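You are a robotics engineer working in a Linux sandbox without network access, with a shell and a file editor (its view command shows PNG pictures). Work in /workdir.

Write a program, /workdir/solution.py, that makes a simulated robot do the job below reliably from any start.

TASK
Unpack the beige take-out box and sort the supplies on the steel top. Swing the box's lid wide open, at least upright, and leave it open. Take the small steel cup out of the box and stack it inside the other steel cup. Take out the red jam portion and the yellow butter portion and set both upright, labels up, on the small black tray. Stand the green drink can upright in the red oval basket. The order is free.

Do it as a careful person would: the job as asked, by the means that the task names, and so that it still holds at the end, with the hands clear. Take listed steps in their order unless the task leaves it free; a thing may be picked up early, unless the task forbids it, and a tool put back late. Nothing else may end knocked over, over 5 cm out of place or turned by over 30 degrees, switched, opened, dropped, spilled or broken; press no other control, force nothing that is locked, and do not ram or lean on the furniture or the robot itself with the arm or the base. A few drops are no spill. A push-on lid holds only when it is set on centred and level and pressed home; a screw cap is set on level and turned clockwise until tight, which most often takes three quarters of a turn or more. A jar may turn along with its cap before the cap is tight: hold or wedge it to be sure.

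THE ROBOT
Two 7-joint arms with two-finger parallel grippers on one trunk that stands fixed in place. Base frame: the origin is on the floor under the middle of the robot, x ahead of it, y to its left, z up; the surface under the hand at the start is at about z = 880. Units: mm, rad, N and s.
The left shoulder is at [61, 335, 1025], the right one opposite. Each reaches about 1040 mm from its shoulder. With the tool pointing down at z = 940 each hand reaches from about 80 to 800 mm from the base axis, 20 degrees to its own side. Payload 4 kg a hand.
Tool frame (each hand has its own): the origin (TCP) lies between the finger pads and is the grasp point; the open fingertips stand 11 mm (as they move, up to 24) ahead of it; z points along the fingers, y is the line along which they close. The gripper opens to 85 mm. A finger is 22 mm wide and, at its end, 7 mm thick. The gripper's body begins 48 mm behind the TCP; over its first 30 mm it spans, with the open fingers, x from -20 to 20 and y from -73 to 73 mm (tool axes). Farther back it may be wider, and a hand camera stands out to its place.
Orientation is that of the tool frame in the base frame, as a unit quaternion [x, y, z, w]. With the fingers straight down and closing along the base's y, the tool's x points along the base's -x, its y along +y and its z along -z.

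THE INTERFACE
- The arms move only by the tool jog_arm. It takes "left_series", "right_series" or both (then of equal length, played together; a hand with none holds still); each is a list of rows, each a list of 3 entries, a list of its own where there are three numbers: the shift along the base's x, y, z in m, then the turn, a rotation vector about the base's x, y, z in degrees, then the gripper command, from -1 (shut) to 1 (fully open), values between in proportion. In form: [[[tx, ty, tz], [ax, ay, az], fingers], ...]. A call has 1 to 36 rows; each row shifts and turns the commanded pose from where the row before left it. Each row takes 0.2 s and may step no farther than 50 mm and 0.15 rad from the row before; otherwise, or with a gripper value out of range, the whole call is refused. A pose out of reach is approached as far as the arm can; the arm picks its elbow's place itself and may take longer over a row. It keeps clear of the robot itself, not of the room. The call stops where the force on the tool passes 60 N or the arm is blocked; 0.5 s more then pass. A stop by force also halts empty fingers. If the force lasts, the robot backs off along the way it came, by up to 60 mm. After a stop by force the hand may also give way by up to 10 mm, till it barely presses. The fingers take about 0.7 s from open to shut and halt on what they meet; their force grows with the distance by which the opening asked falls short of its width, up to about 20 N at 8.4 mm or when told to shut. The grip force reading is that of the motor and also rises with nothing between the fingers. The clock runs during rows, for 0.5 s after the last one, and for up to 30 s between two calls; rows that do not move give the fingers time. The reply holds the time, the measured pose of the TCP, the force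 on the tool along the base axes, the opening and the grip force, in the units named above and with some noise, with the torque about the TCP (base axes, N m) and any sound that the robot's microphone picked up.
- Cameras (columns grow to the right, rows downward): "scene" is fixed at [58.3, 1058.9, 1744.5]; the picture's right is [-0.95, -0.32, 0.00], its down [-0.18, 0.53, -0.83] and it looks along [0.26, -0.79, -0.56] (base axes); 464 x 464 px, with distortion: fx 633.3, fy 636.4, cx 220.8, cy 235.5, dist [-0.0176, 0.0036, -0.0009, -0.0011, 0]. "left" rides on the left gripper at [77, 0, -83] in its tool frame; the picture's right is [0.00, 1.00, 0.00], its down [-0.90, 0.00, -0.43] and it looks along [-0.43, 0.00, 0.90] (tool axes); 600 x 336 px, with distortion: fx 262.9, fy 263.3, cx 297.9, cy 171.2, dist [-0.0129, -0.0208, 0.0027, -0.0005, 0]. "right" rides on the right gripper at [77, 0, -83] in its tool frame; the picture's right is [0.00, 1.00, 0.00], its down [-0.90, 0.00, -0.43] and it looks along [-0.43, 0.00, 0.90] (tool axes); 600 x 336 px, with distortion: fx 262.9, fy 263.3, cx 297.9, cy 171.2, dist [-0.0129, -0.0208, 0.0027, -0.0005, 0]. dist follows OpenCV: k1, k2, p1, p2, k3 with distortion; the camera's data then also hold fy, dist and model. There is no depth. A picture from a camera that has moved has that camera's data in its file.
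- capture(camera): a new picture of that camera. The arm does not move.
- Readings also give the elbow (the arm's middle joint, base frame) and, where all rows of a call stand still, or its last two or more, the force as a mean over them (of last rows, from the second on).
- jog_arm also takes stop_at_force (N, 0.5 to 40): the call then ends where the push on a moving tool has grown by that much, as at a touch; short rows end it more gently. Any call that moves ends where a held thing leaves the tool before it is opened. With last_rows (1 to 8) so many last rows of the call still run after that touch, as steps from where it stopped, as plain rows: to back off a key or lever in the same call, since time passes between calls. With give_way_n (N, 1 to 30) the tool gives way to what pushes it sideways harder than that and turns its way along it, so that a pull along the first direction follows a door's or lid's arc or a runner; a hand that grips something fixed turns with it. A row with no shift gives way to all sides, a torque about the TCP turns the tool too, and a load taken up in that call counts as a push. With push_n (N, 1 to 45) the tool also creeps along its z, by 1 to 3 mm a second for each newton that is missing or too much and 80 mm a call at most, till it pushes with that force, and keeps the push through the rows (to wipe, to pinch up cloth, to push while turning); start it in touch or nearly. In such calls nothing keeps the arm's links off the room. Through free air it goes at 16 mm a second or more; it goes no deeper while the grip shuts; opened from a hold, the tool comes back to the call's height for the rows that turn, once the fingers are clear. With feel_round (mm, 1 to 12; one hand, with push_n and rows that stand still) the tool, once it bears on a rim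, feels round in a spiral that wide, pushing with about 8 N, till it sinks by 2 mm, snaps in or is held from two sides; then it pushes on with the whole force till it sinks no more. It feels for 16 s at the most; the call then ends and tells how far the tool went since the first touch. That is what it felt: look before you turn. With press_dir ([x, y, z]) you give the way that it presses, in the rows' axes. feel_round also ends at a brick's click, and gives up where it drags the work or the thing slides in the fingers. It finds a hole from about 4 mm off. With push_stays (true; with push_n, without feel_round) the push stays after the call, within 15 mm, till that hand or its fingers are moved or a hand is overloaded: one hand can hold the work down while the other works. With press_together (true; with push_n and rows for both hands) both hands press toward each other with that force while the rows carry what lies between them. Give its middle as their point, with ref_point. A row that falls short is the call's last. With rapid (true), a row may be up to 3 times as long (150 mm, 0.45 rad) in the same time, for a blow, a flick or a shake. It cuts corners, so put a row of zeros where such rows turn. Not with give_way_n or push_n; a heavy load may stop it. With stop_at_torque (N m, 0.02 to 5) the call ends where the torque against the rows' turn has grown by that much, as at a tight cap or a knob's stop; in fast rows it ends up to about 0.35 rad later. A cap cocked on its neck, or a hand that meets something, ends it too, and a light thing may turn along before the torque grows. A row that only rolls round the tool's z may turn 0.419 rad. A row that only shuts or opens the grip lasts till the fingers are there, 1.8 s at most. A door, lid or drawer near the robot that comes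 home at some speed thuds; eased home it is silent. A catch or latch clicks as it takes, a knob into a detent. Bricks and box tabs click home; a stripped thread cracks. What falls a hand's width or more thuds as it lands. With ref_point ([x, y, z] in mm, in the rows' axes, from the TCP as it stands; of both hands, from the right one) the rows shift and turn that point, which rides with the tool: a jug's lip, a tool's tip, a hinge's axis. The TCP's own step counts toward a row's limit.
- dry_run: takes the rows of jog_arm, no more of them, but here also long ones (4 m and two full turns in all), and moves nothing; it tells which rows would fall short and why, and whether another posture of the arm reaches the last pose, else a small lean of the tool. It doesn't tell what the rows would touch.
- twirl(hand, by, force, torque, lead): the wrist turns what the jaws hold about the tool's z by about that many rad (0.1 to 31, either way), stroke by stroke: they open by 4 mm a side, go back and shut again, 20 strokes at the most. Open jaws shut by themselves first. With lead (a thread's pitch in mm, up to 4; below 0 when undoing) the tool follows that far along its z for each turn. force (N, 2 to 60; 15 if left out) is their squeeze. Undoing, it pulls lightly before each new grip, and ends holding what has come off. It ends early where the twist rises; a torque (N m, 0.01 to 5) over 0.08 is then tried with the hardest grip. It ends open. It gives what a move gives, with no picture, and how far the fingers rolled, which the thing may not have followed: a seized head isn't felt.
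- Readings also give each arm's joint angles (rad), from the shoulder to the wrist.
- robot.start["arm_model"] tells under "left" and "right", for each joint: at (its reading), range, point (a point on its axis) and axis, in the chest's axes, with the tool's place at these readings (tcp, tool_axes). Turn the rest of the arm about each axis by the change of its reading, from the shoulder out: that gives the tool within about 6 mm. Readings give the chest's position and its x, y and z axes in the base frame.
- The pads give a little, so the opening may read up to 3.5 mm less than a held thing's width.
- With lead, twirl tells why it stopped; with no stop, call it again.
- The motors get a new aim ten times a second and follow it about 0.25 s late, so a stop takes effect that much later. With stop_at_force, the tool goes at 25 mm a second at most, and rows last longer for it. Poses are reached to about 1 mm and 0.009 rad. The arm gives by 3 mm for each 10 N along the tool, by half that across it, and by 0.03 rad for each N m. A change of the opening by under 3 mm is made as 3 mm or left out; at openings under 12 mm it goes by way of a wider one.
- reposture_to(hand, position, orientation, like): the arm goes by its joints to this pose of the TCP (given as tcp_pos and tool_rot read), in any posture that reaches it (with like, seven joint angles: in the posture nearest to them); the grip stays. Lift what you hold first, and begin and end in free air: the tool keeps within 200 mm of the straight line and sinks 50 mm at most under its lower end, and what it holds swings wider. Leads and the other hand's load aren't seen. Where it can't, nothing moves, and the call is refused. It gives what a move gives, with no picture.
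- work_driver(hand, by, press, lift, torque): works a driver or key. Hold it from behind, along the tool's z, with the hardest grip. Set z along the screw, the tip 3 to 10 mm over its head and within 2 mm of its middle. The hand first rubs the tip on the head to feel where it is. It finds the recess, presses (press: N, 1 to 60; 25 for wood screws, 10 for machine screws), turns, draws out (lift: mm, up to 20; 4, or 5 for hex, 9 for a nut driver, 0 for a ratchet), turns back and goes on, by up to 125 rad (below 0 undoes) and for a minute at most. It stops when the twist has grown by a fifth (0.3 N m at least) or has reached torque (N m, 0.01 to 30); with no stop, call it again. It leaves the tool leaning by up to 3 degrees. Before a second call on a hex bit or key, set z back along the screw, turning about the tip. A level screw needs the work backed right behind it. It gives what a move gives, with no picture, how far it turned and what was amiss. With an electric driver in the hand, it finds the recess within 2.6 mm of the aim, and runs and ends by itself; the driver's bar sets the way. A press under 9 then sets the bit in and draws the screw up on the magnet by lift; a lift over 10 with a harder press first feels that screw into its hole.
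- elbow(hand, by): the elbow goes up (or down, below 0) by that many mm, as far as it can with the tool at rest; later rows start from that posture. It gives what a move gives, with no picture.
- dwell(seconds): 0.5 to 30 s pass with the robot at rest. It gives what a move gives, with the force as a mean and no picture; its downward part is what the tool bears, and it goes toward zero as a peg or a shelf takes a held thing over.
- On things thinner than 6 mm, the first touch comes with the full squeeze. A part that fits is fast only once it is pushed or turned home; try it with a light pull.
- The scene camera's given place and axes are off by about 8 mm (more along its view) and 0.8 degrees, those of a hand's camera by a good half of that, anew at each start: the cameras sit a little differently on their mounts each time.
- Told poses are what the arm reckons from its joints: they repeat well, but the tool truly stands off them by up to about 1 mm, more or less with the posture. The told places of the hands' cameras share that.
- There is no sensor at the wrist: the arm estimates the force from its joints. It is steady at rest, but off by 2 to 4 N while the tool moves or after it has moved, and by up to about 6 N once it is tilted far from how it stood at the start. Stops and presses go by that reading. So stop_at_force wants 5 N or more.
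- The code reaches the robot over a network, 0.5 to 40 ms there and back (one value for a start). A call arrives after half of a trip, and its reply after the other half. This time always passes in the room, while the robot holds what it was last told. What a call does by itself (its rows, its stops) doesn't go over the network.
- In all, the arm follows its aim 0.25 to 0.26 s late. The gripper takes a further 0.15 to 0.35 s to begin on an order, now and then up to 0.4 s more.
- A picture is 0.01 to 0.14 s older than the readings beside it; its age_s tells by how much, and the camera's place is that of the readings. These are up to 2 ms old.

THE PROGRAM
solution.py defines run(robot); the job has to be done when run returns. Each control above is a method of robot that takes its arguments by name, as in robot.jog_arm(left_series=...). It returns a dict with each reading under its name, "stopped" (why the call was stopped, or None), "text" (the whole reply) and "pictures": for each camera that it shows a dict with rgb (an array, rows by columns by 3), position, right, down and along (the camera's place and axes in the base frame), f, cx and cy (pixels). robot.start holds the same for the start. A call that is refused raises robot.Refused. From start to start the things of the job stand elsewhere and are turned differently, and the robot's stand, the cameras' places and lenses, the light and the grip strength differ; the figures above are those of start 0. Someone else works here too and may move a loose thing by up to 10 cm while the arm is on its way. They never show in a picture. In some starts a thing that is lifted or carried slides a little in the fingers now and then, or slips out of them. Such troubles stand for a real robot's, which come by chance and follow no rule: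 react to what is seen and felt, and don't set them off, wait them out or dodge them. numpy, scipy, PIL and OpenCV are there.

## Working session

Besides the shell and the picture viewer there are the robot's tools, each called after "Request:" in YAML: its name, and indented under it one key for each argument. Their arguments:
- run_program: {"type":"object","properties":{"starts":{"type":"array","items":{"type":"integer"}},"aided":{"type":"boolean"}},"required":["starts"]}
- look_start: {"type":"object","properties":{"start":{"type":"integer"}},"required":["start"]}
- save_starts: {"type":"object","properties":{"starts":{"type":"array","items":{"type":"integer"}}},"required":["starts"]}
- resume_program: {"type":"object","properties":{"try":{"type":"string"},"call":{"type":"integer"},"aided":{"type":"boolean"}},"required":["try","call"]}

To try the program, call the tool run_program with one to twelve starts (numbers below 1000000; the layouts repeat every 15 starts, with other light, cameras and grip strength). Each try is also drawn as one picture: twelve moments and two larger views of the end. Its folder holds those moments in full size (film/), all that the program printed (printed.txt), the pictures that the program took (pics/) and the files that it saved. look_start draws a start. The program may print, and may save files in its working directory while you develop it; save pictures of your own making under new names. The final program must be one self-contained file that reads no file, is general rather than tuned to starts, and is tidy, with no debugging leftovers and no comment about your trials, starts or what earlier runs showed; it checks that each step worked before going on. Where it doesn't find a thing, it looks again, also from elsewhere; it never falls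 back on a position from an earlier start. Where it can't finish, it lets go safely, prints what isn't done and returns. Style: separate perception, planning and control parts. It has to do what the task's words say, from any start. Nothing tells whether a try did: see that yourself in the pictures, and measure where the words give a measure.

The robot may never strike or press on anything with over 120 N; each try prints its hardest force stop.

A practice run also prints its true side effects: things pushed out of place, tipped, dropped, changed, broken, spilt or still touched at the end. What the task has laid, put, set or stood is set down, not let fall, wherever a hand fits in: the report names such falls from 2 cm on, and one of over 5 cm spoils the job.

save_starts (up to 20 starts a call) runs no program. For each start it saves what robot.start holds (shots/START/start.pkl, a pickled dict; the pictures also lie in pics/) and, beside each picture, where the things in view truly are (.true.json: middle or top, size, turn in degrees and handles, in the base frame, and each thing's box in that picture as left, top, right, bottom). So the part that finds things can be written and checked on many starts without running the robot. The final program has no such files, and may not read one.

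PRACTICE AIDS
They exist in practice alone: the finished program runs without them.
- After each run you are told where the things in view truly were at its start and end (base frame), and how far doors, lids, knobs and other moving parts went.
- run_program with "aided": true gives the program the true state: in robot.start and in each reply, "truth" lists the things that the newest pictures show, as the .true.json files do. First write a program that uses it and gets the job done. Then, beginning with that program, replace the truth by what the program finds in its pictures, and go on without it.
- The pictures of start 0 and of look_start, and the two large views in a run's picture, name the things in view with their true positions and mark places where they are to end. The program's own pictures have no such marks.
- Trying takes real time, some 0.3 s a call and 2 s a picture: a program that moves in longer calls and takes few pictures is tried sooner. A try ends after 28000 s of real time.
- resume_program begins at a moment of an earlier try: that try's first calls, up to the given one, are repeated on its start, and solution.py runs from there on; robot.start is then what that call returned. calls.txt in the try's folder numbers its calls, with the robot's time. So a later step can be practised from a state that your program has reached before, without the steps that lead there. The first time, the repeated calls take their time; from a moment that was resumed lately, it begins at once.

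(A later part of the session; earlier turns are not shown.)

```bash
cd /workdir; sed -n 1,420p solution.py
```

```text
"""Unpack a take-out box and sort the supplies on the steel top.

Parts: shapes, perception, planning, control, and the job that ties them together.
Lengths are in mm and angles in degrees, in the robot's base frame unless said otherwise.
"""
import copy
import itertools
from dataclasses import dataclass, field, replace

import cv2
import numpy as np
from scipy.spatial.transform import Rotation

# ======================================================================================
# Shapes
# ======================================================================================

UP = np.array([0.0, 0.0, 1.0])
TOP_Z = 880.0
WORK_AREA = np.array([[235.0, -400.0], [920.0, 400.0]])
HANDS = ("left", "right")
SIDE = {"left": 1, "right": -1}
FULL_OPENING = 85.0
CAMERA_PLACE = np.array([77.0, 0.0, -83.0])

FLOOR = 4.0                   # of the box, the tray and the basket, over the top
NESTED = 19.0                 # how much higher a cup stands inside another
BOX_HALF, BOX_HEIGHT, BOX_CORNER, BOX_WALL = np.array([75.0, 100.0]), 40.0, 23.0, 2.5
LID_DEPTH, LID_TAB, LID_GOAL = 23.0, 166.0, 113.0
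TRAY_HALF, TRAY_HEIGHT, TRAY_CORNER, TRAY_WALL = np.array([85.0, 55.0]), 13.0, 11.0, 7.0
BASKET_HALF, BASKET_FOOT_HALF, BASKET_HEIGHT = np.array([112.5, 77.5]), np.array([71.0, 50.0]), 43.0


@dataclass(frozen=True)
class Round:
    """A thing that is round about its axis, and how the fingers take it."""
    profile: tuple            # (height, radius) from its foot to its top
    rings: tuple              # (height, radius, where) of the edges that run round it
    lying_lean: float         # of its axis, when it lies on its side
    grip_below_top: float     # where the pads bear, down from the top
    grip_overlap: float       # how far the fingertips reach past that place
    openings: tuple           # of the fingers as they come down round it, the roomiest first

    @property
    def height(self):
        return self.profile[-1][0]

    @property
    def width(self):
        return 2 * max(radius for _, radius in self.profile)

    def radius(self, height):
        return np.interp(height, *zip(*self.profile))


PORTION = Round(((0, 13.0), (26.0, 16.5), (26.5, 19.0), (27.8, 19.0)),
                ((27.8, 18.9, "top"), (0, 13.0, "foot")), 76.0, 0.0, 17.0, (54.0, 47.0, 43.0))
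CUP = Round(((0, 21.0), (37.0, 30.6)),
            ((36.8, 30.3, "top"), (2.0, 20.0, "inside"), (0, 21.0, "foot")), 75.5, 0.0, 13.0, (80.0, 72.0, 67.0))
CAN = Round(((0, 27.0), (9.0, 33.0), (107.0, 33.0), (122.0, 27.0)),
            ((122.0, 26.8, "top"), (119.0, 24.2, "top"), (107.0, 33.1, "side"), (42.0, 33.1, "side"), (9.0, 33.1, "side")),
            90.0, 28.0, 17.0, (85.0, 76.0))
ROUND = {"jam": PORTION, "butter": PORTION, "cup": CUP, "other cup": CUP, "can": CAN}


@dataclass
class Thing:
    """Where a thing is: the middle of its foot, its turn, its axis and, of the box, the lid."""
    name: str
    foot: np.ndarray
    yaw: float = 0.0
    axis: np.ndarray = field(default_factory=UP.copy)
    lid: float = 0.0

    def to_local(self, points):
        return (points - self.foot) @ about_z(self.yaw)

    def to_base(self, points):
        return points @ about_z(self.yaw).T + self.foot

    def along(self, height):
        return self.foot + height * self.axis

    @property
    def middle(self):
        return self.along(ROUND[self.name].height / 2 if self.name in ROUND else 20.0)

    @property
    def lean(self):
        return np.degrees(np.arccos(np.clip(self.axis[2], -1, 1)))

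    @property
    def lying(self):
        return self.lean > 45


def about_z(angle):
    """The turn about z, for one angle or many."""
    c, s = np.cos(np.radians(angle)), np.sin(np.radians(angle))
    return np.stack([c, -s, 0 * c, s, c, 0 * c, 0 * c, 0 * c, 0 * c + 1], -1).reshape(np.shape(angle) + (3, 3))


def unit(v):
    return v / np.maximum(np.linalg.norm(v, axis=-1, keepdims=True), 1e-9)


HINGE = np.array([BOX_HALF[0], 0.0, BOX_HEIGHT])


def lid_axes(angle):
    """The lid's axes in the box's frame, as columns: out from the hinge, sideways, into its hollow."""
    c, s = np.cos(np.radians(angle)), np.sin(np.radians(angle))
    return np.stack([-c, 0 * c, s, 0 * c, 0 * c + 1, 0 * c, s, 0 * c, c], -1).reshape(np.shape(angle) + (3, 3))


def tip_depth(opening):
    """How far the fingertips stand ahead of the TCP at this opening."""
    return 11.0 + np.sqrt(57.0 ** 2 - (opening / 2 - 6.0) ** 2) - np.sqrt(57.0 ** 2 - 36.5 ** 2)


def circle_points(radius, z, count):
    """A closed ring of points; the radius may be a pair, for an oval."""
    angle = np.linspace(0, 2 * np.pi, count + 1)
    return np.column_stack([np.stack([np.cos(angle), np.sin(angle)], 1) * radius, np.full(count + 1, z)])


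def outline_points(half, corner, z, count):
    """A closed ring of evenly spaced points on a rectangle with rounded corners."""
    angle = np.radians(np.arange(4)[:, None] * 90 + np.linspace(0, 90, 7))
    quadrant = np.array([[1, 1], [-1, 1], [-1, -1], [1, -1]])[:, None]
    path = (quadrant * (half - corner) + corner * np.stack([np.cos(angle), np.sin(angle)], -1)).reshape(-1, 2)
    path = np.vstack([path, path[:1]])
    run = np.concatenate([[0], np.cumsum(np.linalg.norm(np.diff(path, axis=0), axis=1))])
    at = np.linspace(0, run[-1], count + 1)
    return np.column_stack([np.interp(at, run, path[:, 0]), np.interp(at, run, path[:, 1]), np.full(count + 1, z)])


def block_points(xs, ys, zs, spacing):
    """Points on the surface of a block; the spacing may differ along its three axes."""
    axes = [np.linspace(lo, hi, max(2, int(np.ceil(abs(hi - lo) / gap)) + 1))
            for (lo, hi), gap in zip((xs, ys, zs), np.broadcast_to(spacing, 3))]
    grid = np.stack(np.meshgrid(*axes, indexing="ij"), -1)
    inner = np.zeros(grid.shape[:3], bool)
    inner[1:-1, 1:-1, 1:-1] = True
    return grid[~inner]


def round_points(thing, count=16):
    """Points on a round thing."""
    shape = ROUND[thing.name]
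    heights = np.union1d(np.arange(0, shape.height - 4, 11.0), [height for height, _ in shape.profile])
    rings = np.concatenate([circle_points(shape.radius(height), height, count) for height in heights])
    return Rotation.align_vectors([thing.axis], [UP])[0].apply(rings) + thing.foot


def resting(name, points, yaws, lean):
    """The feet and axes of a round thing that rests with its middle over the points and leans toward the yaws."""
    shape, c, s = ROUND[name], np.cos(np.radians(lean)), np.sin(np.radians(lean))
    axes = about_z(yaws) @ [s, 0, c]
    rise = max(radius * s - (z - shape.height / 2) * c for z, radius in shape.profile)
    return points + rise * UP - shape.height / 2 * axes, axes


def outline_distance(xy, half, corner):
    """Signed distance to a rectangle with rounded corners."""
    q = np.abs(xy) - (half - corner)
    return np.linalg.norm(np.maximum(q, 0), axis=-1) + np.minimum(q.max(-1), 0) - corner


def oval_distance(xy, half):
    """Signed distance to an oval; exact on its line and near enough off it."""
    xy = np.abs(xy) + 1e-3
    size = np.linalg.norm(xy / half, axis=-1)
    return size * (size - 1) / np.linalg.norm(xy / half ** 2, axis=-1)


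def floor_margin(vessel, points):
    """How far inside the floor of the box, the tray or the basket these points lie, seen from above."""
    xy = vessel.to_local(points)[..., :2]
    if vessel.name == "basket":
        return -oval_distance(xy, BASKET_FOOT_HALF)
    if vessel.name == "tray":
        return -outline_distance(xy, TRAY_HALF, TRAY_CORNER) - TRAY_WALL
    return -outline_distance(xy, BOX_HALF, BOX_CORNER) - BOX_WALL


def tool_frame(readings, hand):
    """The measured place and axes of a tool."""
    return np.array(readings[hand + "_tcp_pos"], float), Rotation.from_quat(readings[hand + "_tool_rot"]).as_matrix()


# ======================================================================================
# Perception
# ======================================================================================
# A thing is found by drawing guesses of its edges and coloured patches into the pictures and
# keeping the guess that the pictures bear out best.

LABEL = {"jam": "red", "butter": "yellow"}


def ramp(value, low, high):
    return np.clip((value - low) / (high - low), 0, 1)


def edge_field(rgb):
    """Edge strength against the local contrast, times the cosine and sine of twice its angle."""
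    r, g, b = np.moveaxis(rgb, 2, 0)
    smooth = cv2.GaussianBlur(np.dstack([(r + g + b) / 3, r - g, (r + g) / 2 - b]), (0, 0), 0.7)
    gx = cv2.Scharr(smooth, cv2.CV_32F, 1, 0, scale=1 / 32)
    gy = cv2.Scharr(smooth, cv2.CV_32F, 0, 1, scale=1 / 32)
    xx, yy, xy = [cv2.GaussianBlur(part.sum(2), (0, 0), 0.6) for part in (gx * gx, gy * gy, gx * gy)]
    strength = np.sqrt(xx + yy)
    around = cv2.GaussianBlur(strength, (0, 0), 3.5)
    weight = np.clip((strength - around) / (around + 1.0), 0, 1.2) / (xx + yy + 1e-6)
    return np.dstack([(xx - yy) * weight, 2 * xy * weight])


def forgiving(edges):
    """The edge field with faint and strong edges made more alike, and a pixel wider."""
    strength = np.minimum(np.linalg.norm(edges, axis=2) / 0.5, 1)
    strength = np.maximum(strength, 0.8 * cv2.dilate(strength, cv2.getStructuringElement(cv2.MORPH_CROSS, (3, 3))))
    return unit(cv2.GaussianBlur(edges, (0, 0), 0.7)) * strength[..., None]


def colour_maps(rgb):
    """How much each pixel has each of the colours that matter, from 0 to 1."""
    hue, saturation, value = np.moveaxis(cv2.cvtColor(cv2.GaussianBlur(rgb, (0, 0), 0.7) / 255, cv2.COLOR_RGB2HSV), 2, 0)

    def near(middle, spread):
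        return ramp(np.abs((hue - middle + 180) % 360 - 180), spread + 8, spread) * ramp(value, 0.05, 0.1)

    maps = {"red": near(357, 14) * ramp(saturation, 0.32, 0.48),
            "yellow": near(47, 10) * ramp(saturation, 0.42, 0.56),
            "green": near(102, 34) * ramp(saturation, 0.16, 0.3),
            "beige": near(42, 14) * ramp(saturation, 0.07, 0.14) * ramp(saturation, 0.62, 0.5),
            "dark": ramp(np.log(value + 0.02), np.log(0.7), np.log(0.08))}
    return {name: image.astype(np.float32) for name, image in maps.items()}


def lookup(image, pixels):
    """The image's values at an array of pixels that has one row for each guess."""
    return cv2.remap(image, np.ascontiguousarray(pixels, np.float32), None, cv2.INTER_LINEAR)


def blot(mask, pixels):
    """Rubs out the convex hull of the pixels, and a little more."""
    hull = cv2.convexHull(pixels.astype(np.int32))
    cv2.fillConvexPoly(mask, hull, 0)
    cv2.polylines(mask, [hull], True, 0, 6)


def edge_match(edges, pixels):
    """For each piece of the drawn lines, its middle, its length and how well an edge runs along it."""
    middles, (du, dv) = (pixels[:, 1:] + pixels[:, :-1]) / 2, np.moveaxis(np.diff(pixels, axis=1), 2, 0)
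    squared = du * du + dv * dv + 1e-6
    found = lookup(edges, middles)
    return middles, np.sqrt(squared), (found[..., 0] * (dv * dv - du * du) - found[..., 1] * 2 * du * dv) / squared


def climb(score, guess, spread, count=120, rounds=12):
    """The best guess near this one, by the cross-entropy method; score(guesses, rough) rates them."""
    random = np.random.default_rng(0)
    guess, spread = np.array(guess, float), np.diag(np.square(spread, dtype=float))
    for turn in range(rounds):
        guesses = random.multivariate_normal(guess, spread, count)
        guesses[0] = guess
        best = guesses[np.argsort(-score(guesses, turn < rounds / 3))[:count // 8]]
        guess, spread = best.mean(0), np.atleast_2d(np.cov(best.T)) + 0.2 * spread
    return guess


class Camera:
    """A hand's camera. It learns its colour cast, and how it sits on its mount from the open fingers."""

    MOUNT_SPREAD = np.array([4.0, 4.0, 4.0, 0.4, 0.4, 0.4])

    def __init__(self, picture, tool):
        self.lens = np.array([[picture["f"], 0, picture["cx"]], [0, picture["fy"], picture["cy"]], [0, 0, 1]])
        size = picture["rgb"].shape[1::-1]
        self.unbend = cv2.initUndistortRectifyMap(self.lens, np.array(picture["dist"], float), None, self.lens,
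                                                  size, cv2.CV_32FC1)
        self.valid = cv2.remap(np.ones(size[::-1], np.uint8), *self.unbend, cv2.INTER_NEAREST)
        self.told_eye = (picture["position"] - tool[0]) @ tool[1]
        self.told_axes = tool[1].T @ np.stack([picture[key] for key in ("right", "down", "along")], 1)
        self.eye, self.axes = self.told_eye, self.told_axes
        self.finger_edges, self.finger_pictures = 0.0, 0
        self.balance = self.grey_balance(picture["rgb"])

    @staticmethod
    def grey_balance(rgb):
        pixels = rgb[::3, ::3].reshape(-1, 3).astype(float)
        pixels = pixels[(pixels.min(1) > 50) & (pixels.max(1) < 235) & (pixels.min(1) > 0.78 * pixels.max(1))]
        return (1 / np.median(pixels / pixels.mean(1, keepdims=True), axis=0)).astype(np.float32)

    def straighten(self, rgb):
        rgb = cv2.remap(rgb.astype(np.float32), *self.unbend, cv2.INTER_CUBIC, borderMode=cv2.BORDER_REPLICATE)
        return np.clip(np.where(rgb.min(2, keepdims=True) > 235, rgb, rgb * self.balance), 0, 255)

    def pixels(self, points, eye=None, axes=None):
        """Where points of the tool frame show, for the camera as it sits or for many guesses of that."""
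        eye, axes = (self.eye, self.axes) if eye is None else (eye[:, None], axes)
        seen = (points - eye) @ axes @ self.lens.T
        return seen[..., :2] / np.maximum(seen[..., 2:], 1.0)

    def learn_mount(self, edges):
        """Takes the edges of one more picture with fully open fingers."""
        self.finger_edges, self.finger_pictures = self.finger_edges + edges, self.finger_pictures + 1
        sharp = self.finger_edges / self.finger_pictures
        blurred = cv2.GaussianBlur(sharp, (0, 0), 2.5)
        ends = [((-7, 0, 10.1), (7, 0, 10.1), 10), ((-10.1, 0, 7), (-10.1, 0, -22), 12),
                ((10, 1.5, 9.1), (10, 6, 9.1), 6), ((11, 7, 8), (11, 7, -25), 12), ((11, 1.9, 7), (11, 1.9, -25), 12),
                ((11, 2.5, -26.7), (11, 6, -26.7), 5), ((7, 13.9, -6), (7, 13.9, -24), 8)]
        lines = [(np.linspace(a, b, count + 1) + [0, 42.55, 0]) * [1, side, 1] for a, b, count in ends for side in (1, -1)]

        def seat(errors):
            turns = Rotation.from_rotvec(errors[:, 3:], degrees=True).as_matrix()
            return self.told_eye + errors[:, :3], turns @ self.told_axes

        def score(errors, rough):
            eyes, axes = seat(errors)
            match = [edge_match(blurred if rough else sharp, self.pixels(line, eyes, axes))[2] for line in lines]
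            return np.hstack(match).mean(1) - 0.004 * ((errors / self.MOUNT_SPREAD) ** 2).sum(1)

        eyes, axes = seat(climb(score, np.zeros(6), self.MOUNT_SPREAD, 400, 22)[None])
        self.eye, self.axes = eyes[0], axes[0]

    def clear_of_hand(self, opening):
        """The pixels that the fingers don't hide."""
        inner, tip = opening / 2, tip_depth(opening)
        parts = [block_points((-11, 11), (inner, inner + 7.5), (tip - 38, tip), 99),
                 block_points((-8, 8), (inner + 7, inner + 14), (tip - 50, tip - 12), 99),
                 np.vstack([block_points((-15, 15), (inner - 2, inner + 22), (tip - 50, tip - 38), 99),
                            block_points((-15, 15), (8, 68), (-62, -55), 99)])]
        clear = cv2.erode(self.valid, np.ones((5, 5), np.uint8), borderValue=0).astype(np.float32)
        for part in parts:
            blot(clear, self.pixels(part))
            blot(clear, self.pixels(part * [1, -1, 1]))
        return clear


class View:
    """One picture, made ready for rating guesses."""

    def __init__(self, camera, rgb, tool, opening):
        self.camera, self.tool, self.opening = camera, tool, opening
        rgb = camera.straighten(rgb)
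        self.sharp_edges, self.colours = edge_field(rgb), colour_maps(rgb)
        self.edges = 0.8 * forgiving(self.sharp_edges) + 0.25 * self.sharp_edges
        self.blurred_edges = 1.5 * cv2.GaussianBlur(self.edges, (0, 0), 2.5)
        self.clear = camera.clear_of_hand(opening)

    def behind(self, thing):
        """This view without the pixels that a round thing hides."""
        view = copy.copy(self)
        view.clear = self.clear.copy()
        pixels = self.pixels(np.zeros((1, 3)), np.eye(3)[None], round_points(thing))[0]
        if np.abs(pixels).max() < 999:
            blot(view.clear, pixels)
        return view

    @property
    def eye(self):
        return self.tool[0] + self.tool[1] @ self.camera.eye

    def pixels(self, origins, axes, points):
        """Where the same points show when they are put into each of many frames."""
        project = self.camera.lens @ (self.tool[1] @ self.camera.axes).T
        maps = np.concatenate([project @ axes, ((origins - self.eye) @ project.T)[..., None]], -1)
        seen = maps.reshape(-1, 4).astype(np.float32) @ np.column_stack([points, np.ones(len(points))]).T.astype(np.float32)
        u, v, depth = np.moveaxis(seen.reshape(len(origins), 3, -1), 1, 0)
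        ahead = depth > 20
        depth = np.where(ahead, depth, np.float32(1))
        return np.stack([np.where(ahead, u / depth, np.float32(-999)), v / depth], -1)


class Evidence:
    """Sums how well the views bear out the lines and patches drawn for each of many guesses."""

    def __init__(self, rough):
        self.rough = rough
        self.sums = {}

    def add(self, key, values, weights):
        total = self.sums.setdefault(key, [0.0, 0.0])
        total[0] = total[0] + (values * weights).sum(1)
        total[1] = total[1] + weights.sum(1)

    def line(self, view, origins, axes, points, shown=1.0, part=None):
        middles, lengths, match = edge_match(view.blurred_edges if self.rough else view.edges,
                                             view.pixels(origins, axes, points))
        for key in ("edges", part) if part else ("edges",):
            self.add(key, match, shown * lookup(view.clear, middles) * np.minimum(lengths / 3, 1))

    def patch(self, key, view, origins, axes, points, colour, shown=1.0):
        pixels = view.pixels(origins, axes, points)
        self.add(key, lookup(view.colours[colour], pixels), shown * lookup(view.clear, pixels))

    def mean(self, key, doubt, expected=0.0):
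        """The mean of what was seen, drawn toward the expected value where little was."""
        total, weight = self.sums[key]
        return (total + doubt * expected) / (weight + doubt)


def middles_of(points):
    return (points[1:] + points[:-1]) / 2


def rate_basket(views, feet, yaws, rough):
    found, axes = Evidence(rough), about_z(yaws)
    for view in views:
        found.line(view, feet, axes, circle_points(BASKET_HALF, BASKET_HEIGHT, 48))
        found.patch("in", view, feet, axes, circle_points(BASKET_HALF - 7, BASKET_HEIGHT, 20), "red")
        found.patch("out", view, feet, axes, circle_points(BASKET_HALF + 7, BASKET_HEIGHT, 20), "red")
    return 0.5 * found.mean("edges", 12) + 0.6 * (found.mean("in", 4) - found.mean("out", 2))


def rate_tray(views, feet, yaws, rough):
    found, axes = Evidence(rough), about_z(yaws)
    rim, inner, outer = [outline_points(TRAY_HALF + grown, max(TRAY_CORNER + grown, 1), TRAY_HEIGHT, count)
                         for grown, count in ((0, 56), (-4, 24), (5, 24))]
```

```bash
cd /workdir; sed -n 420,800p solution.py
```

```text
                         for grown, count in ((0, 56), (-4, 24), (5, 24))]
    for view in views:
        found.line(view, feet, axes, rim)
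        found.patch("in", view, feet, axes, inner, "dark")
        found.patch("out", view, feet, axes, outer, "dark")
    dark = found.mean("in", 4)
    return found.mean("edges", 14) + 0.6 * np.minimum(dark - found.mean("out", 4), 0.4) + np.minimum(dark - 0.45, 0)


def rate_box(views, feet, yaws, lids, rough):
    found, axes, swing = Evidence(rough), about_z(yaws), lid_axes(lids)
    hinges, lid_frames = feet + axes @ HINGE, axes @ swing
    rim, inner_rim = [outline_points(BOX_HALF - inset, BOX_CORNER - inset, BOX_HEIGHT, 56) for inset in (0.2, 2.4)]
    lid_rim, lid_top = [outline_points(BOX_HALF - 0.5, BOX_CORNER, z, 40) + [BOX_HALF[0], 0, 0] for z in (1.0, LID_DEPTH - 1)]
    inner = outline_points(BOX_HALF - 6, BOX_CORNER, BOX_HEIGHT, 24)
    lid_inner = outline_points(BOX_HALF - 6, BOX_CORNER, LID_DEPTH / 2, 16) + [BOX_HALF[0], 0, 0]
    normals = unit(np.cross(np.diff(lid_rim, axis=0), UP))
    for view in views:
        eye = np.einsum("ni,nij->nj", view.eye - hinges, lid_frames)[:, None]
        points = (middles_of(rim) - HINGE) @ swing
        share = (LID_DEPTH / 2 - points[..., 2:]) / (eye[..., 2:] - points[..., 2:] + 1e-6)
        crossing = (points + share * (eye - points))[..., :2] - [BOX_HALF[0], 0]
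        hidden = (share[..., 0] > 0) & (share[..., 0] < 1) & (np.abs(crossing) < BOX_HALF).all(-1)
        facing = eye[:, 0] @ normals.T > (middles_of(lid_rim) * normals).sum(1)
        found.line(view, feet, axes, rim, 0.7 * ~hidden)
        if not rough:
            found.line(view, feet, axes, inner_rim, 0.5 * ~hidden)
        found.line(view, hinges, lid_frames, lid_rim, facing | (eye[..., 2] < 0))
        found.line(view, hinges, lid_frames, lid_top, facing ^ (eye[..., 2] > LID_DEPTH))
        found.patch("in", view, feet, axes, inner, "beige")
        found.patch("in", view, hinges, lid_frames, lid_inner, "beige")
    return found.mean("edges", 25) + 0.8 * found.mean("in", 4) - 0.55


def rate_round(name, views, feet, axes, rough):
    """Rates guesses of a round thing. Each is drawn in a frame whose x points to the camera's side."""
    shape, found = ROUND[name], Evidence(rough)
    low, high = shape.profile[1:3] if shape is CAN else shape.profile[:2]
    slope = (high[1] - low[1]) / (high[0] - low[0])
    for view in views:
        height = ((view.eye - feet) * axes).sum(1)[:, None]
        toward = view.eye - feet - height * axes
        away = np.linalg.norm(toward, axis=1)[:, None] + 1e-6
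        frames = np.stack([unit(toward), np.cross(axes, unit(toward)), axes], -1)
        limb = (low[1] + slope * (height - low[0])) / away
        for z, radius, where in shape.rings:
            ring = circle_points(radius, z, 32)
            x, y = middles_of(ring)[:, :2].T
            shown = x / radius > limb
            if where == "top":
                shown = shown | (height > z)
            elif where == "foot":
                shown = 0.5 * (shown | (height < z))
            elif where == "inside":
                share = (shape.height - z) / np.maximum(height - z, 1e-6)
                shown = 0.5 * ((share < 1) & (np.hypot(x + share * (away - x), y - share * y) < shape.width / 2 - 1))
            elif shape is CAN and z > shape.height / 2:
                shown = shown | (height - z > 0.4 * (away - x))
            found.line(view, feet, frames, ring, shown)
        flank = np.linspace([low[1], 0, low[0]], [high[1], 0, high[0]], 17 if shape is CAN else 7)
        for side in (1, -1):
            turned = frames @ about_z(side * np.degrees(np.arccos(np.clip(limb[:, 0], -1, 1))))
            found.line(view, feet, turned, flank, np.abs(limb) < 0.95, "flanks")
            if shape is CAN:
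                found.patch("out", view, feet, turned, np.linspace([39, 0, 50], [39, 0, 100], 4), "green", limb < 0.9)
        if shape is CAN:
            for key, heights in (("in", (50, 74, 94, 101)), ("out", (25,))):
                band = np.concatenate([circle_points(33.0, z, 16)[[14, 15, 0, 1, 2]] for z in heights])
                found.patch(key, view, feet, frames, band, "green", ramp(band[:, 0] / 33 - limb, 0, 0.3))
            found.patch("out", view, feet, frames, circle_points(20.0, shape.height, 6), "green", height > shape.height)
        elif shape is PORTION:
            colour, up = LABEL[name], height > shape.height
            found.patch("in", view, feet, frames, circle_points(15.5, shape.height, 12), colour, up)
            found.patch("out", view, feet, frames, circle_points(23.0, shape.height, 12), colour, up)
        else:
            for colour in LABEL.values():
                found.patch("out", view, feet, frames, circle_points(24.0, shape.height, 8), colour)
    edges = found.mean("edges", 25 if shape is CAN else 11)
    lying = axes[:, 2] < 0.7        # then its rings show as straight lines, which any rim would bear out
    edges = np.where(lying, 0.3 * edges + 0.7 * np.minimum(edges, found.mean("flanks", 2) + 0.1), edges)
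    if shape is CAN:
        return edges + 0.5 * (found.mean("in", 4, 0.3) - found.mean("out", 4))
    if shape is PORTION:
        return 0.6 * edges + 0.6 * (found.mean("in", 3) - found.mean("out", 3))
    return 1.3 * edges - found.mean("out", 4)


def grid(*axes):
    return np.stack(np.meshgrid(*axes, indexing="ij"), -1).reshape(-1, len(axes))


def in_batches(function, guesses, size=4000):
    parts = [function(guesses[first:first + size]) for first in range(0, len(guesses), size)]
    return np.concatenate(parts) if parts else np.zeros(0)


def best_share(views, places, offsets, colour=None):
    """For each place, the largest share of the points round it that one view shows, or shows in a colour."""
    def share(part):
        axes = np.broadcast_to(np.eye(3), (len(part), 3, 3))
        return np.max([lookup(view.colours[colour] if colour else view.clear, view.pixels(part, axes, offsets)).mean(1)
                       for view in views], axis=0)
    return in_batches(share, places)


def search(score, guesses, spread, tries):
    """Climbs from the best few of many guesses and gives the highest summit."""
    rough, summits = in_batches(lambda part: score(part, True), guesses), []
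    while len(summits) < tries and np.isfinite(rough).any():
        start = guesses[rough.argmax()]
        rough[(np.abs(guesses - start) <= 2.5 * spread).all(1)] = -np.inf
        summits.append(climb(score, start, spread))
    return max(summits, key=lambda summit: score(summit[None], False)[0])


def rim_points(name):
    """The upper edge of an upright thing, in its own frame."""
    if name in ROUND:
        return circle_points(ROUND[name].width / 2, ROUND[name].height, 16)
    if name == "basket":
        return circle_points(BASKET_HALF, BASKET_HEIGHT, 16)
    if name == "tray":
        return outline_points(TRAY_HALF, TRAY_CORNER, TRAY_HEIGHT, 32)
    return outline_points(BOX_HALF, BOX_CORNER, BOX_HEIGHT, 32)


HINTS = {"box": (circle_points(45.0, BOX_HEIGHT, 8), "beige", 0.3),
         "basket": (circle_points(55.0, BASKET_HEIGHT, 8), "red", 0.2),
         "tray": (circle_points(35.0, TRAY_HEIGHT, 8), "dark", 0.12),
         "jam": (circle_points(13.0, PORTION.height, 8), "red", 0.3),
         "butter": (circle_points(13.0, PORTION.height, 8), "yellow", 0.3)}
GOOD_SCORE = {"box": 0.5, "basket": 0.55, "tray": 0.65, "can": 0.5, "jam": 0.55, "butter": 0.55, "cup": 0.42,
              "other cup": 0.42}


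def find_resting(name, views, places, step, floor_at, last=None, lying=False, lids=()):
    """The best-rated way for a thing to stand, or lie, at one of the places, as (score, thing).

    A guess is x and y and, where they matter, the yaw and the lid's angle. What the views leave
    open stays as it was last seen.
    """
    def placed(guesses):
        points = np.column_stack([guesses[:, :2], floor_at(guesses[:, :2])])
        yaws = guesses[:, 2] if guesses.shape[1] > 2 else np.zeros(len(guesses))
        return resting(name, points, yaws, lying * ROUND[name].lying_lean) if name in ROUND else (points, yaws)

    def rate(guesses, rough):
        if name in ROUND:
            return rate_round(name, views, *placed(guesses), rough)
        if name == "box":
            return rate_box(views, *placed(guesses), guesses[:, 3], rough)
        return (rate_tray if name == "tray" else rate_basket)(views, *placed(guesses), rough)

    def score(guesses, rough):
        if last is None:
            return rate(guesses, rough)
        change = np.linalg.norm(guesses - [*last.middle[:2], last.yaw, last.lid][:guesses.shape[1]], axis=1)
        return rate(guesses, rough) + 0.06 * np.exp(-change ** 2 / 72) - 0.0003 * change

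    if name in HINTS and not lying:
        offsets, colour, least = HINTS[name]
        places = places[best_share(views, places, offsets, colour) > least]
    if not len(places):
        return 0.0, None
    turn, span = (15.0, 180.0) if lying else (0.9 * step, 18.0 if last else 90.0)
    more = [np.arange(-span, span, turn) + (last.yaw if last else 0.0)] if lying or name not in ROUND else []
    guesses = grid(np.arange(len(places)), *more, *[lids] * (name == "box"))
    guesses = np.column_stack([places[guesses[:, 0].astype(int), :2], guesses[:, 1:]])
    best = search(score, guesses, np.array([step, step, turn, 6.0][:guesses.shape[1]]), 12 if lying else 5)
    (foot,), (axis,) = placed(best[None])
    yaw, lid = [*best[2:], 0.0, 0.0][:2]
    return float(rate(best[None], False)[0]) - 0.1 * lying, Thing(name, foot, yaw, axis if name in ROUND else UP, lid)


def fit_held(held, view):
    """How a held thing has slid and pitched between the fingers, as (score, thing in the tool's frame)."""
    shape, (position, axes) = ROUND[held.name], view.tool
    grip = shape.height - shape.grip_below_top

    def placed(changes):
        pitched = Rotation.from_rotvec(np.outer(changes[:, 3], [0, 1, 0]), degrees=True).apply(held.axis)
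        return held.along(grip) + changes[:, :3] - grip * pitched, pitched

    def rate(changes, rough):
        feet, pitched = placed(changes)
        return rate_round(held.name, [view], position + feet @ axes.T, pitched @ axes.T, rough)

    best = climb(lambda changes, rough: rate(changes, rough) - np.abs(changes) @ [0.012, 0.01, 0.004, 0.014],
                 np.zeros(4), [2.0, 1.2, 5.0, 3.0], 320, 18)[None]
    (foot,), (axis,) = placed(best)
    return float(rate(best, False)[0]), Thing(held.name, foot * [1, 0, 1], axis=axis)


class Scene:
    """What the hands' cameras have shown of the things."""

    def __init__(self, robot):
        self.robot = robot
        self.things = {}
        self.doubtful = set()
        self.cameras = {hand: Camera(robot.start["pictures"][hand], tool_frame(robot.start, hand)) for hand in HANDS}

    def view(self, hand, picture, readings):
        camera, opening = self.cameras[hand], readings[hand + "_width"]
        view = View(camera, picture["rgb"], tool_frame(readings, hand), opening)
        if opening > FULL_OPENING - 0.5 and camera.finger_pictures < 8:
            camera.learn_mount(view.sharp_edges)
        return view

    def start_views(self):
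        return [self.view(hand, self.robot.start["pictures"][hand], self.robot.start) for hand in HANDS]

    def capture(self, hand, readings):
        return self.view(hand, self.robot.capture(camera=hand)["pictures"][hand], readings)

    def others(self, *names):
        return [thing for name, thing in self.things.items() if name not in names]

    def floor_at(self, xy):
        """The height that a small thing stands at in these places."""
        points = np.column_stack([xy, np.full(len(xy), TOP_Z)])
        raised = [floor_margin(vessel, points) > 0 for vessel in self.others(*ROUND)]
        return TOP_Z + FLOOR * np.any([np.zeros(len(xy), bool), *raised], axis=0)

    def free_places(self, name, places):
        """Leaves out the places that other things take up."""
        for other in self.others(name):
            if other.name in ROUND and name in ROUND and other.foot[2] < TOP_Z + 2 * FLOOR:
                places = places[np.linalg.norm((places - other.middle)[:, :2], axis=1) > ROUND[other.name].width / 2 + 6]
            elif other.name not in ROUND and (name == "other cup" or name not in ROUND):
                places = places[floor_margin(other, places) < -10]
        return places

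    def find(self, name, views, reach=None, lids=None, may_have_tipped=False):
        """Looks for a thing anywhere, or within reach of where it was last; tells if it is there."""
        last = self.things.get(name) if reach else None
        about = last or (self.things.get("box") if reach else None)
        area = about.middle[:2] + [[-reach], [reach]] if about else WORK_AREA
        distance = min(np.linalg.norm(view.eye - np.clip(view.eye, [*area[0], 0], [*area[1], TOP_Z + 40])) for view in views)
        floor_at = self.floor_at if name in ROUND else lambda xy: np.full(len(xy), TOP_Z)
        lids = lids if lids is not None else [last.lid] if last else [25.0, 70.0, 115.0]
        if ROUND.get(name) is CUP and "can" in self.things:
            views = [view.behind(self.things["can"]) for view in views]
        found = []
        for lying in (False, True) if may_have_tipped else (bool(last and last.lying),):
            coarse = 1.0 if name in ROUND else 1.6 if name == "tray" else 2.2
            step = coarse * np.clip(distance / 55, 2.0, 5.0)
            places = grid(*[np.arange(low, high + step, step) for low, high in area.T])
            places = self.free_places(name, np.column_stack([places, floor_at(places)]))
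            if name in ROUND or not last:
                core = rim_points(name) * ([0.6, 0.6, 0.5] if lying else [1, 1, 1] if name in ROUND else [0.6, 0.6, 1])
                places = places[best_share(views, places, core) > (0.3 if last else 0.7)]
            alike = last if last and last.lying == lying else None
            found.append(find_resting(name, views, places, step, floor_at, alike, lying, lids))
        return self.accept(*max(found, key=lambda each: each[0]), last)

    def accept(self, score, thing, last):
        if thing is None:
            return False
        as_before = last is not None and np.linalg.norm(thing.middle - last.middle) < 6
        if score < GOOD_SCORE[thing.name] - 0.1 * as_before:
            return False
        self.things[thing.name] = thing
        self.doubtful.discard(thing.name)
        return True

    def find_stack(self, view):
        """Tells whether the view shows one cup seated in the other."""
        places = grid(np.arange(-24.0, 25.0, 2.0), np.arange(-24.0, 25.0, 2.0), [0]) + self.things["other cup"].foot
        (single, _), (stacked, cup) = [find_resting("cup", [view], places, 2.0, lambda xy: np.full(len(xy), TOP_Z + rise))
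                                       for rise in (0.0, NESTED)]
        if stacked < max(single, GOOD_SCORE["cup"]):
            return False
        self.things["other cup"] = Thing("other cup", cup.foot - NESTED * UP)
        return self.accept(stacked, cup, None)

    def dropped(self, thing):
        """A first guess of where a thing has landed."""
        xy = thing.middle[:2]
        return Thing(thing.name, np.array([*xy, self.floor_at(xy[None])[0]]))

    def in_view(self, name, view, least=0.5):
        thing = self.things[name]
        return best_share([view], np.zeros((1, 3)), thing.to_base(rim_points(name)))[0] > least


# ======================================================================================
# Planning
# ======================================================================================
# A pose is [x, y, z, yaw, tilt]. At yaw 0 and tilt 0 the fingers point down and close along y;
# tilt swings them about their closing line, away from the camera's side. Yaw is not wrapped,
# so that a straight line between two poses never runs the wrist through its stop.

FAR_ENOUGH = 30.0             # more room than this counts as this much
GRIP_SHIFTS = ((0, 0), (0, 7), (5, 7), (-5, 7), (8, 10), (-8, 10))    # aside and shallower, for tight spots
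LEFT_LIMIT, RIGHT_LIMIT = 440.0, -580.0    # the hands keep off the furniture beyond these


def make_pose(position, yaw, tilt):
    return np.array([*position, yaw, tilt], float)


def tool_axes(poses):
    """The tool's axes, as columns, for one pose or many."""
    poses = np.asarray(poses)
    yaw, tilt = np.radians(poses[..., 3]), np.radians(poses[..., 4])
    cy, sy, ct, st = np.cos(yaw), np.sin(yaw), np.cos(tilt), np.sin(tilt)
    x = np.stack([-cy * ct, -sy * ct, -st], -1)
    y = np.stack([-sy, cy, 0 * yaw], -1)
    z = np.stack([cy * st, sy * st, -ct], -1)
    return np.stack([x, y, z], -1)


def shifted(poses, shift):
    poses = np.array(poses, float)
    poses[..., :3] += shift
    return poses


def backed(poses, distance):
    return shifted(poses, -distance * tool_axes(poses)[..., 2])


def in_hand(thing, position, axes):
    """The thing in the tool's frame, centred between the fingers."""
    axis = unit(thing.axis @ axes * [1, 0, 1])
    middle = (thing.middle - position) @ axes * [1, 0, 1]
    return Thing(thing.name, middle - ROUND[thing.name].height / 2 * axis, axis=axis)


def carried(held, position, axes):
    """A held thing in the base frame."""
    return Thing(held.name, position + axes @ held.foot, axis=axes @ held.axis)


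def sample_way(way, step, turn):
    """Poses along a list of poses, at most step mm and turn degrees apart, without the first."""
    out = []
    for a, b in zip(way[:-1], way[1:]):
        count = max(np.linalg.norm((b - a)[:3]) / step, np.linalg.norm((b - a)[3:]) / turn, 1.0)
        out.append(np.linspace(a, b, int(np.ceil(count)) + 1)[1:])
    return np.concatenate(out)


def hand_points(opening, held=None, closing_to=None):
    """Points on the hand, on what it holds and on the way its fingers close, in the tool frame."""
    inner, tip = opening / 2, tip_depth(opening)
    finger = np.concatenate([
        block_points((-11, 11), ((closing_to or opening) / 2, inner + 7.3), (tip - 37, tip), (3.2, 3.2, 9.5)),
        block_points((-7, 7), (inner + 10.5, inner + 10.5), (tip - 9, tip - 9), 3.5),
        block_points((-7, 7), (inner + 10.5, inner + 14), (tip - 44, tip - 14), (3.5, 3.5, 10)),
        block_points((-19, 19), (inner, min(inner + 32, 73)), (tip - 58, tip - 44), 13),
        block_points((-20, 20), (0, 73), (-90, -50), 25)])
    body = [circle_points(48, z, 10) for z in range(-85, -330, -40)]
    cameras = [block_points((45, 105), (-25, 25), (-120, -72), 25), block_points((40, 100), (-48, 48), (-195, -145), 32)]
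    load = [] if held is None else [round_points(held)]
    return np.unique(np.concatenate([finger, finger * [1, -1, 1], *body, *cameras, *load]), axis=0)


def prism_distance(across, along):
    return np.hypot(np.maximum(across, 0), np.maximum(along, 0)) + np.minimum(np.maximum(across, along), 0)


def vessel_distance(outline, z, wall, height):
    """Distance to an open vessel, from the distance to its outline and the height over its foot."""
    return np.minimum(prism_distance(np.abs(outline + wall / 2) - wall / 2, z - height), prism_distance(outline, z - FLOOR))


def lid_distance(box, points):
    p = (box.to_local(points) - HINGE) @ lid_axes(box.lid)
    shell = prism_distance(outline_distance(p[..., :2] - [BOX_HALF[0], 0], BOX_HALF, BOX_CORNER),
                           np.abs(p[..., 2] - LID_DEPTH / 2) - LID_DEPTH / 2)
    tab = prism_distance(outline_distance(p[..., :2] - [LID_TAB - 10, 0], np.array([10.0, 22.0]), 1.0),
                         np.abs(p[..., 2] - 2) - 2)
    return np.minimum(shell, tab)


def thing_distance(thing, points, with_lid=True):
    """Signed distance from points to a thing."""
    if thing.name in ROUND:
        shape = ROUND[thing.name]
```

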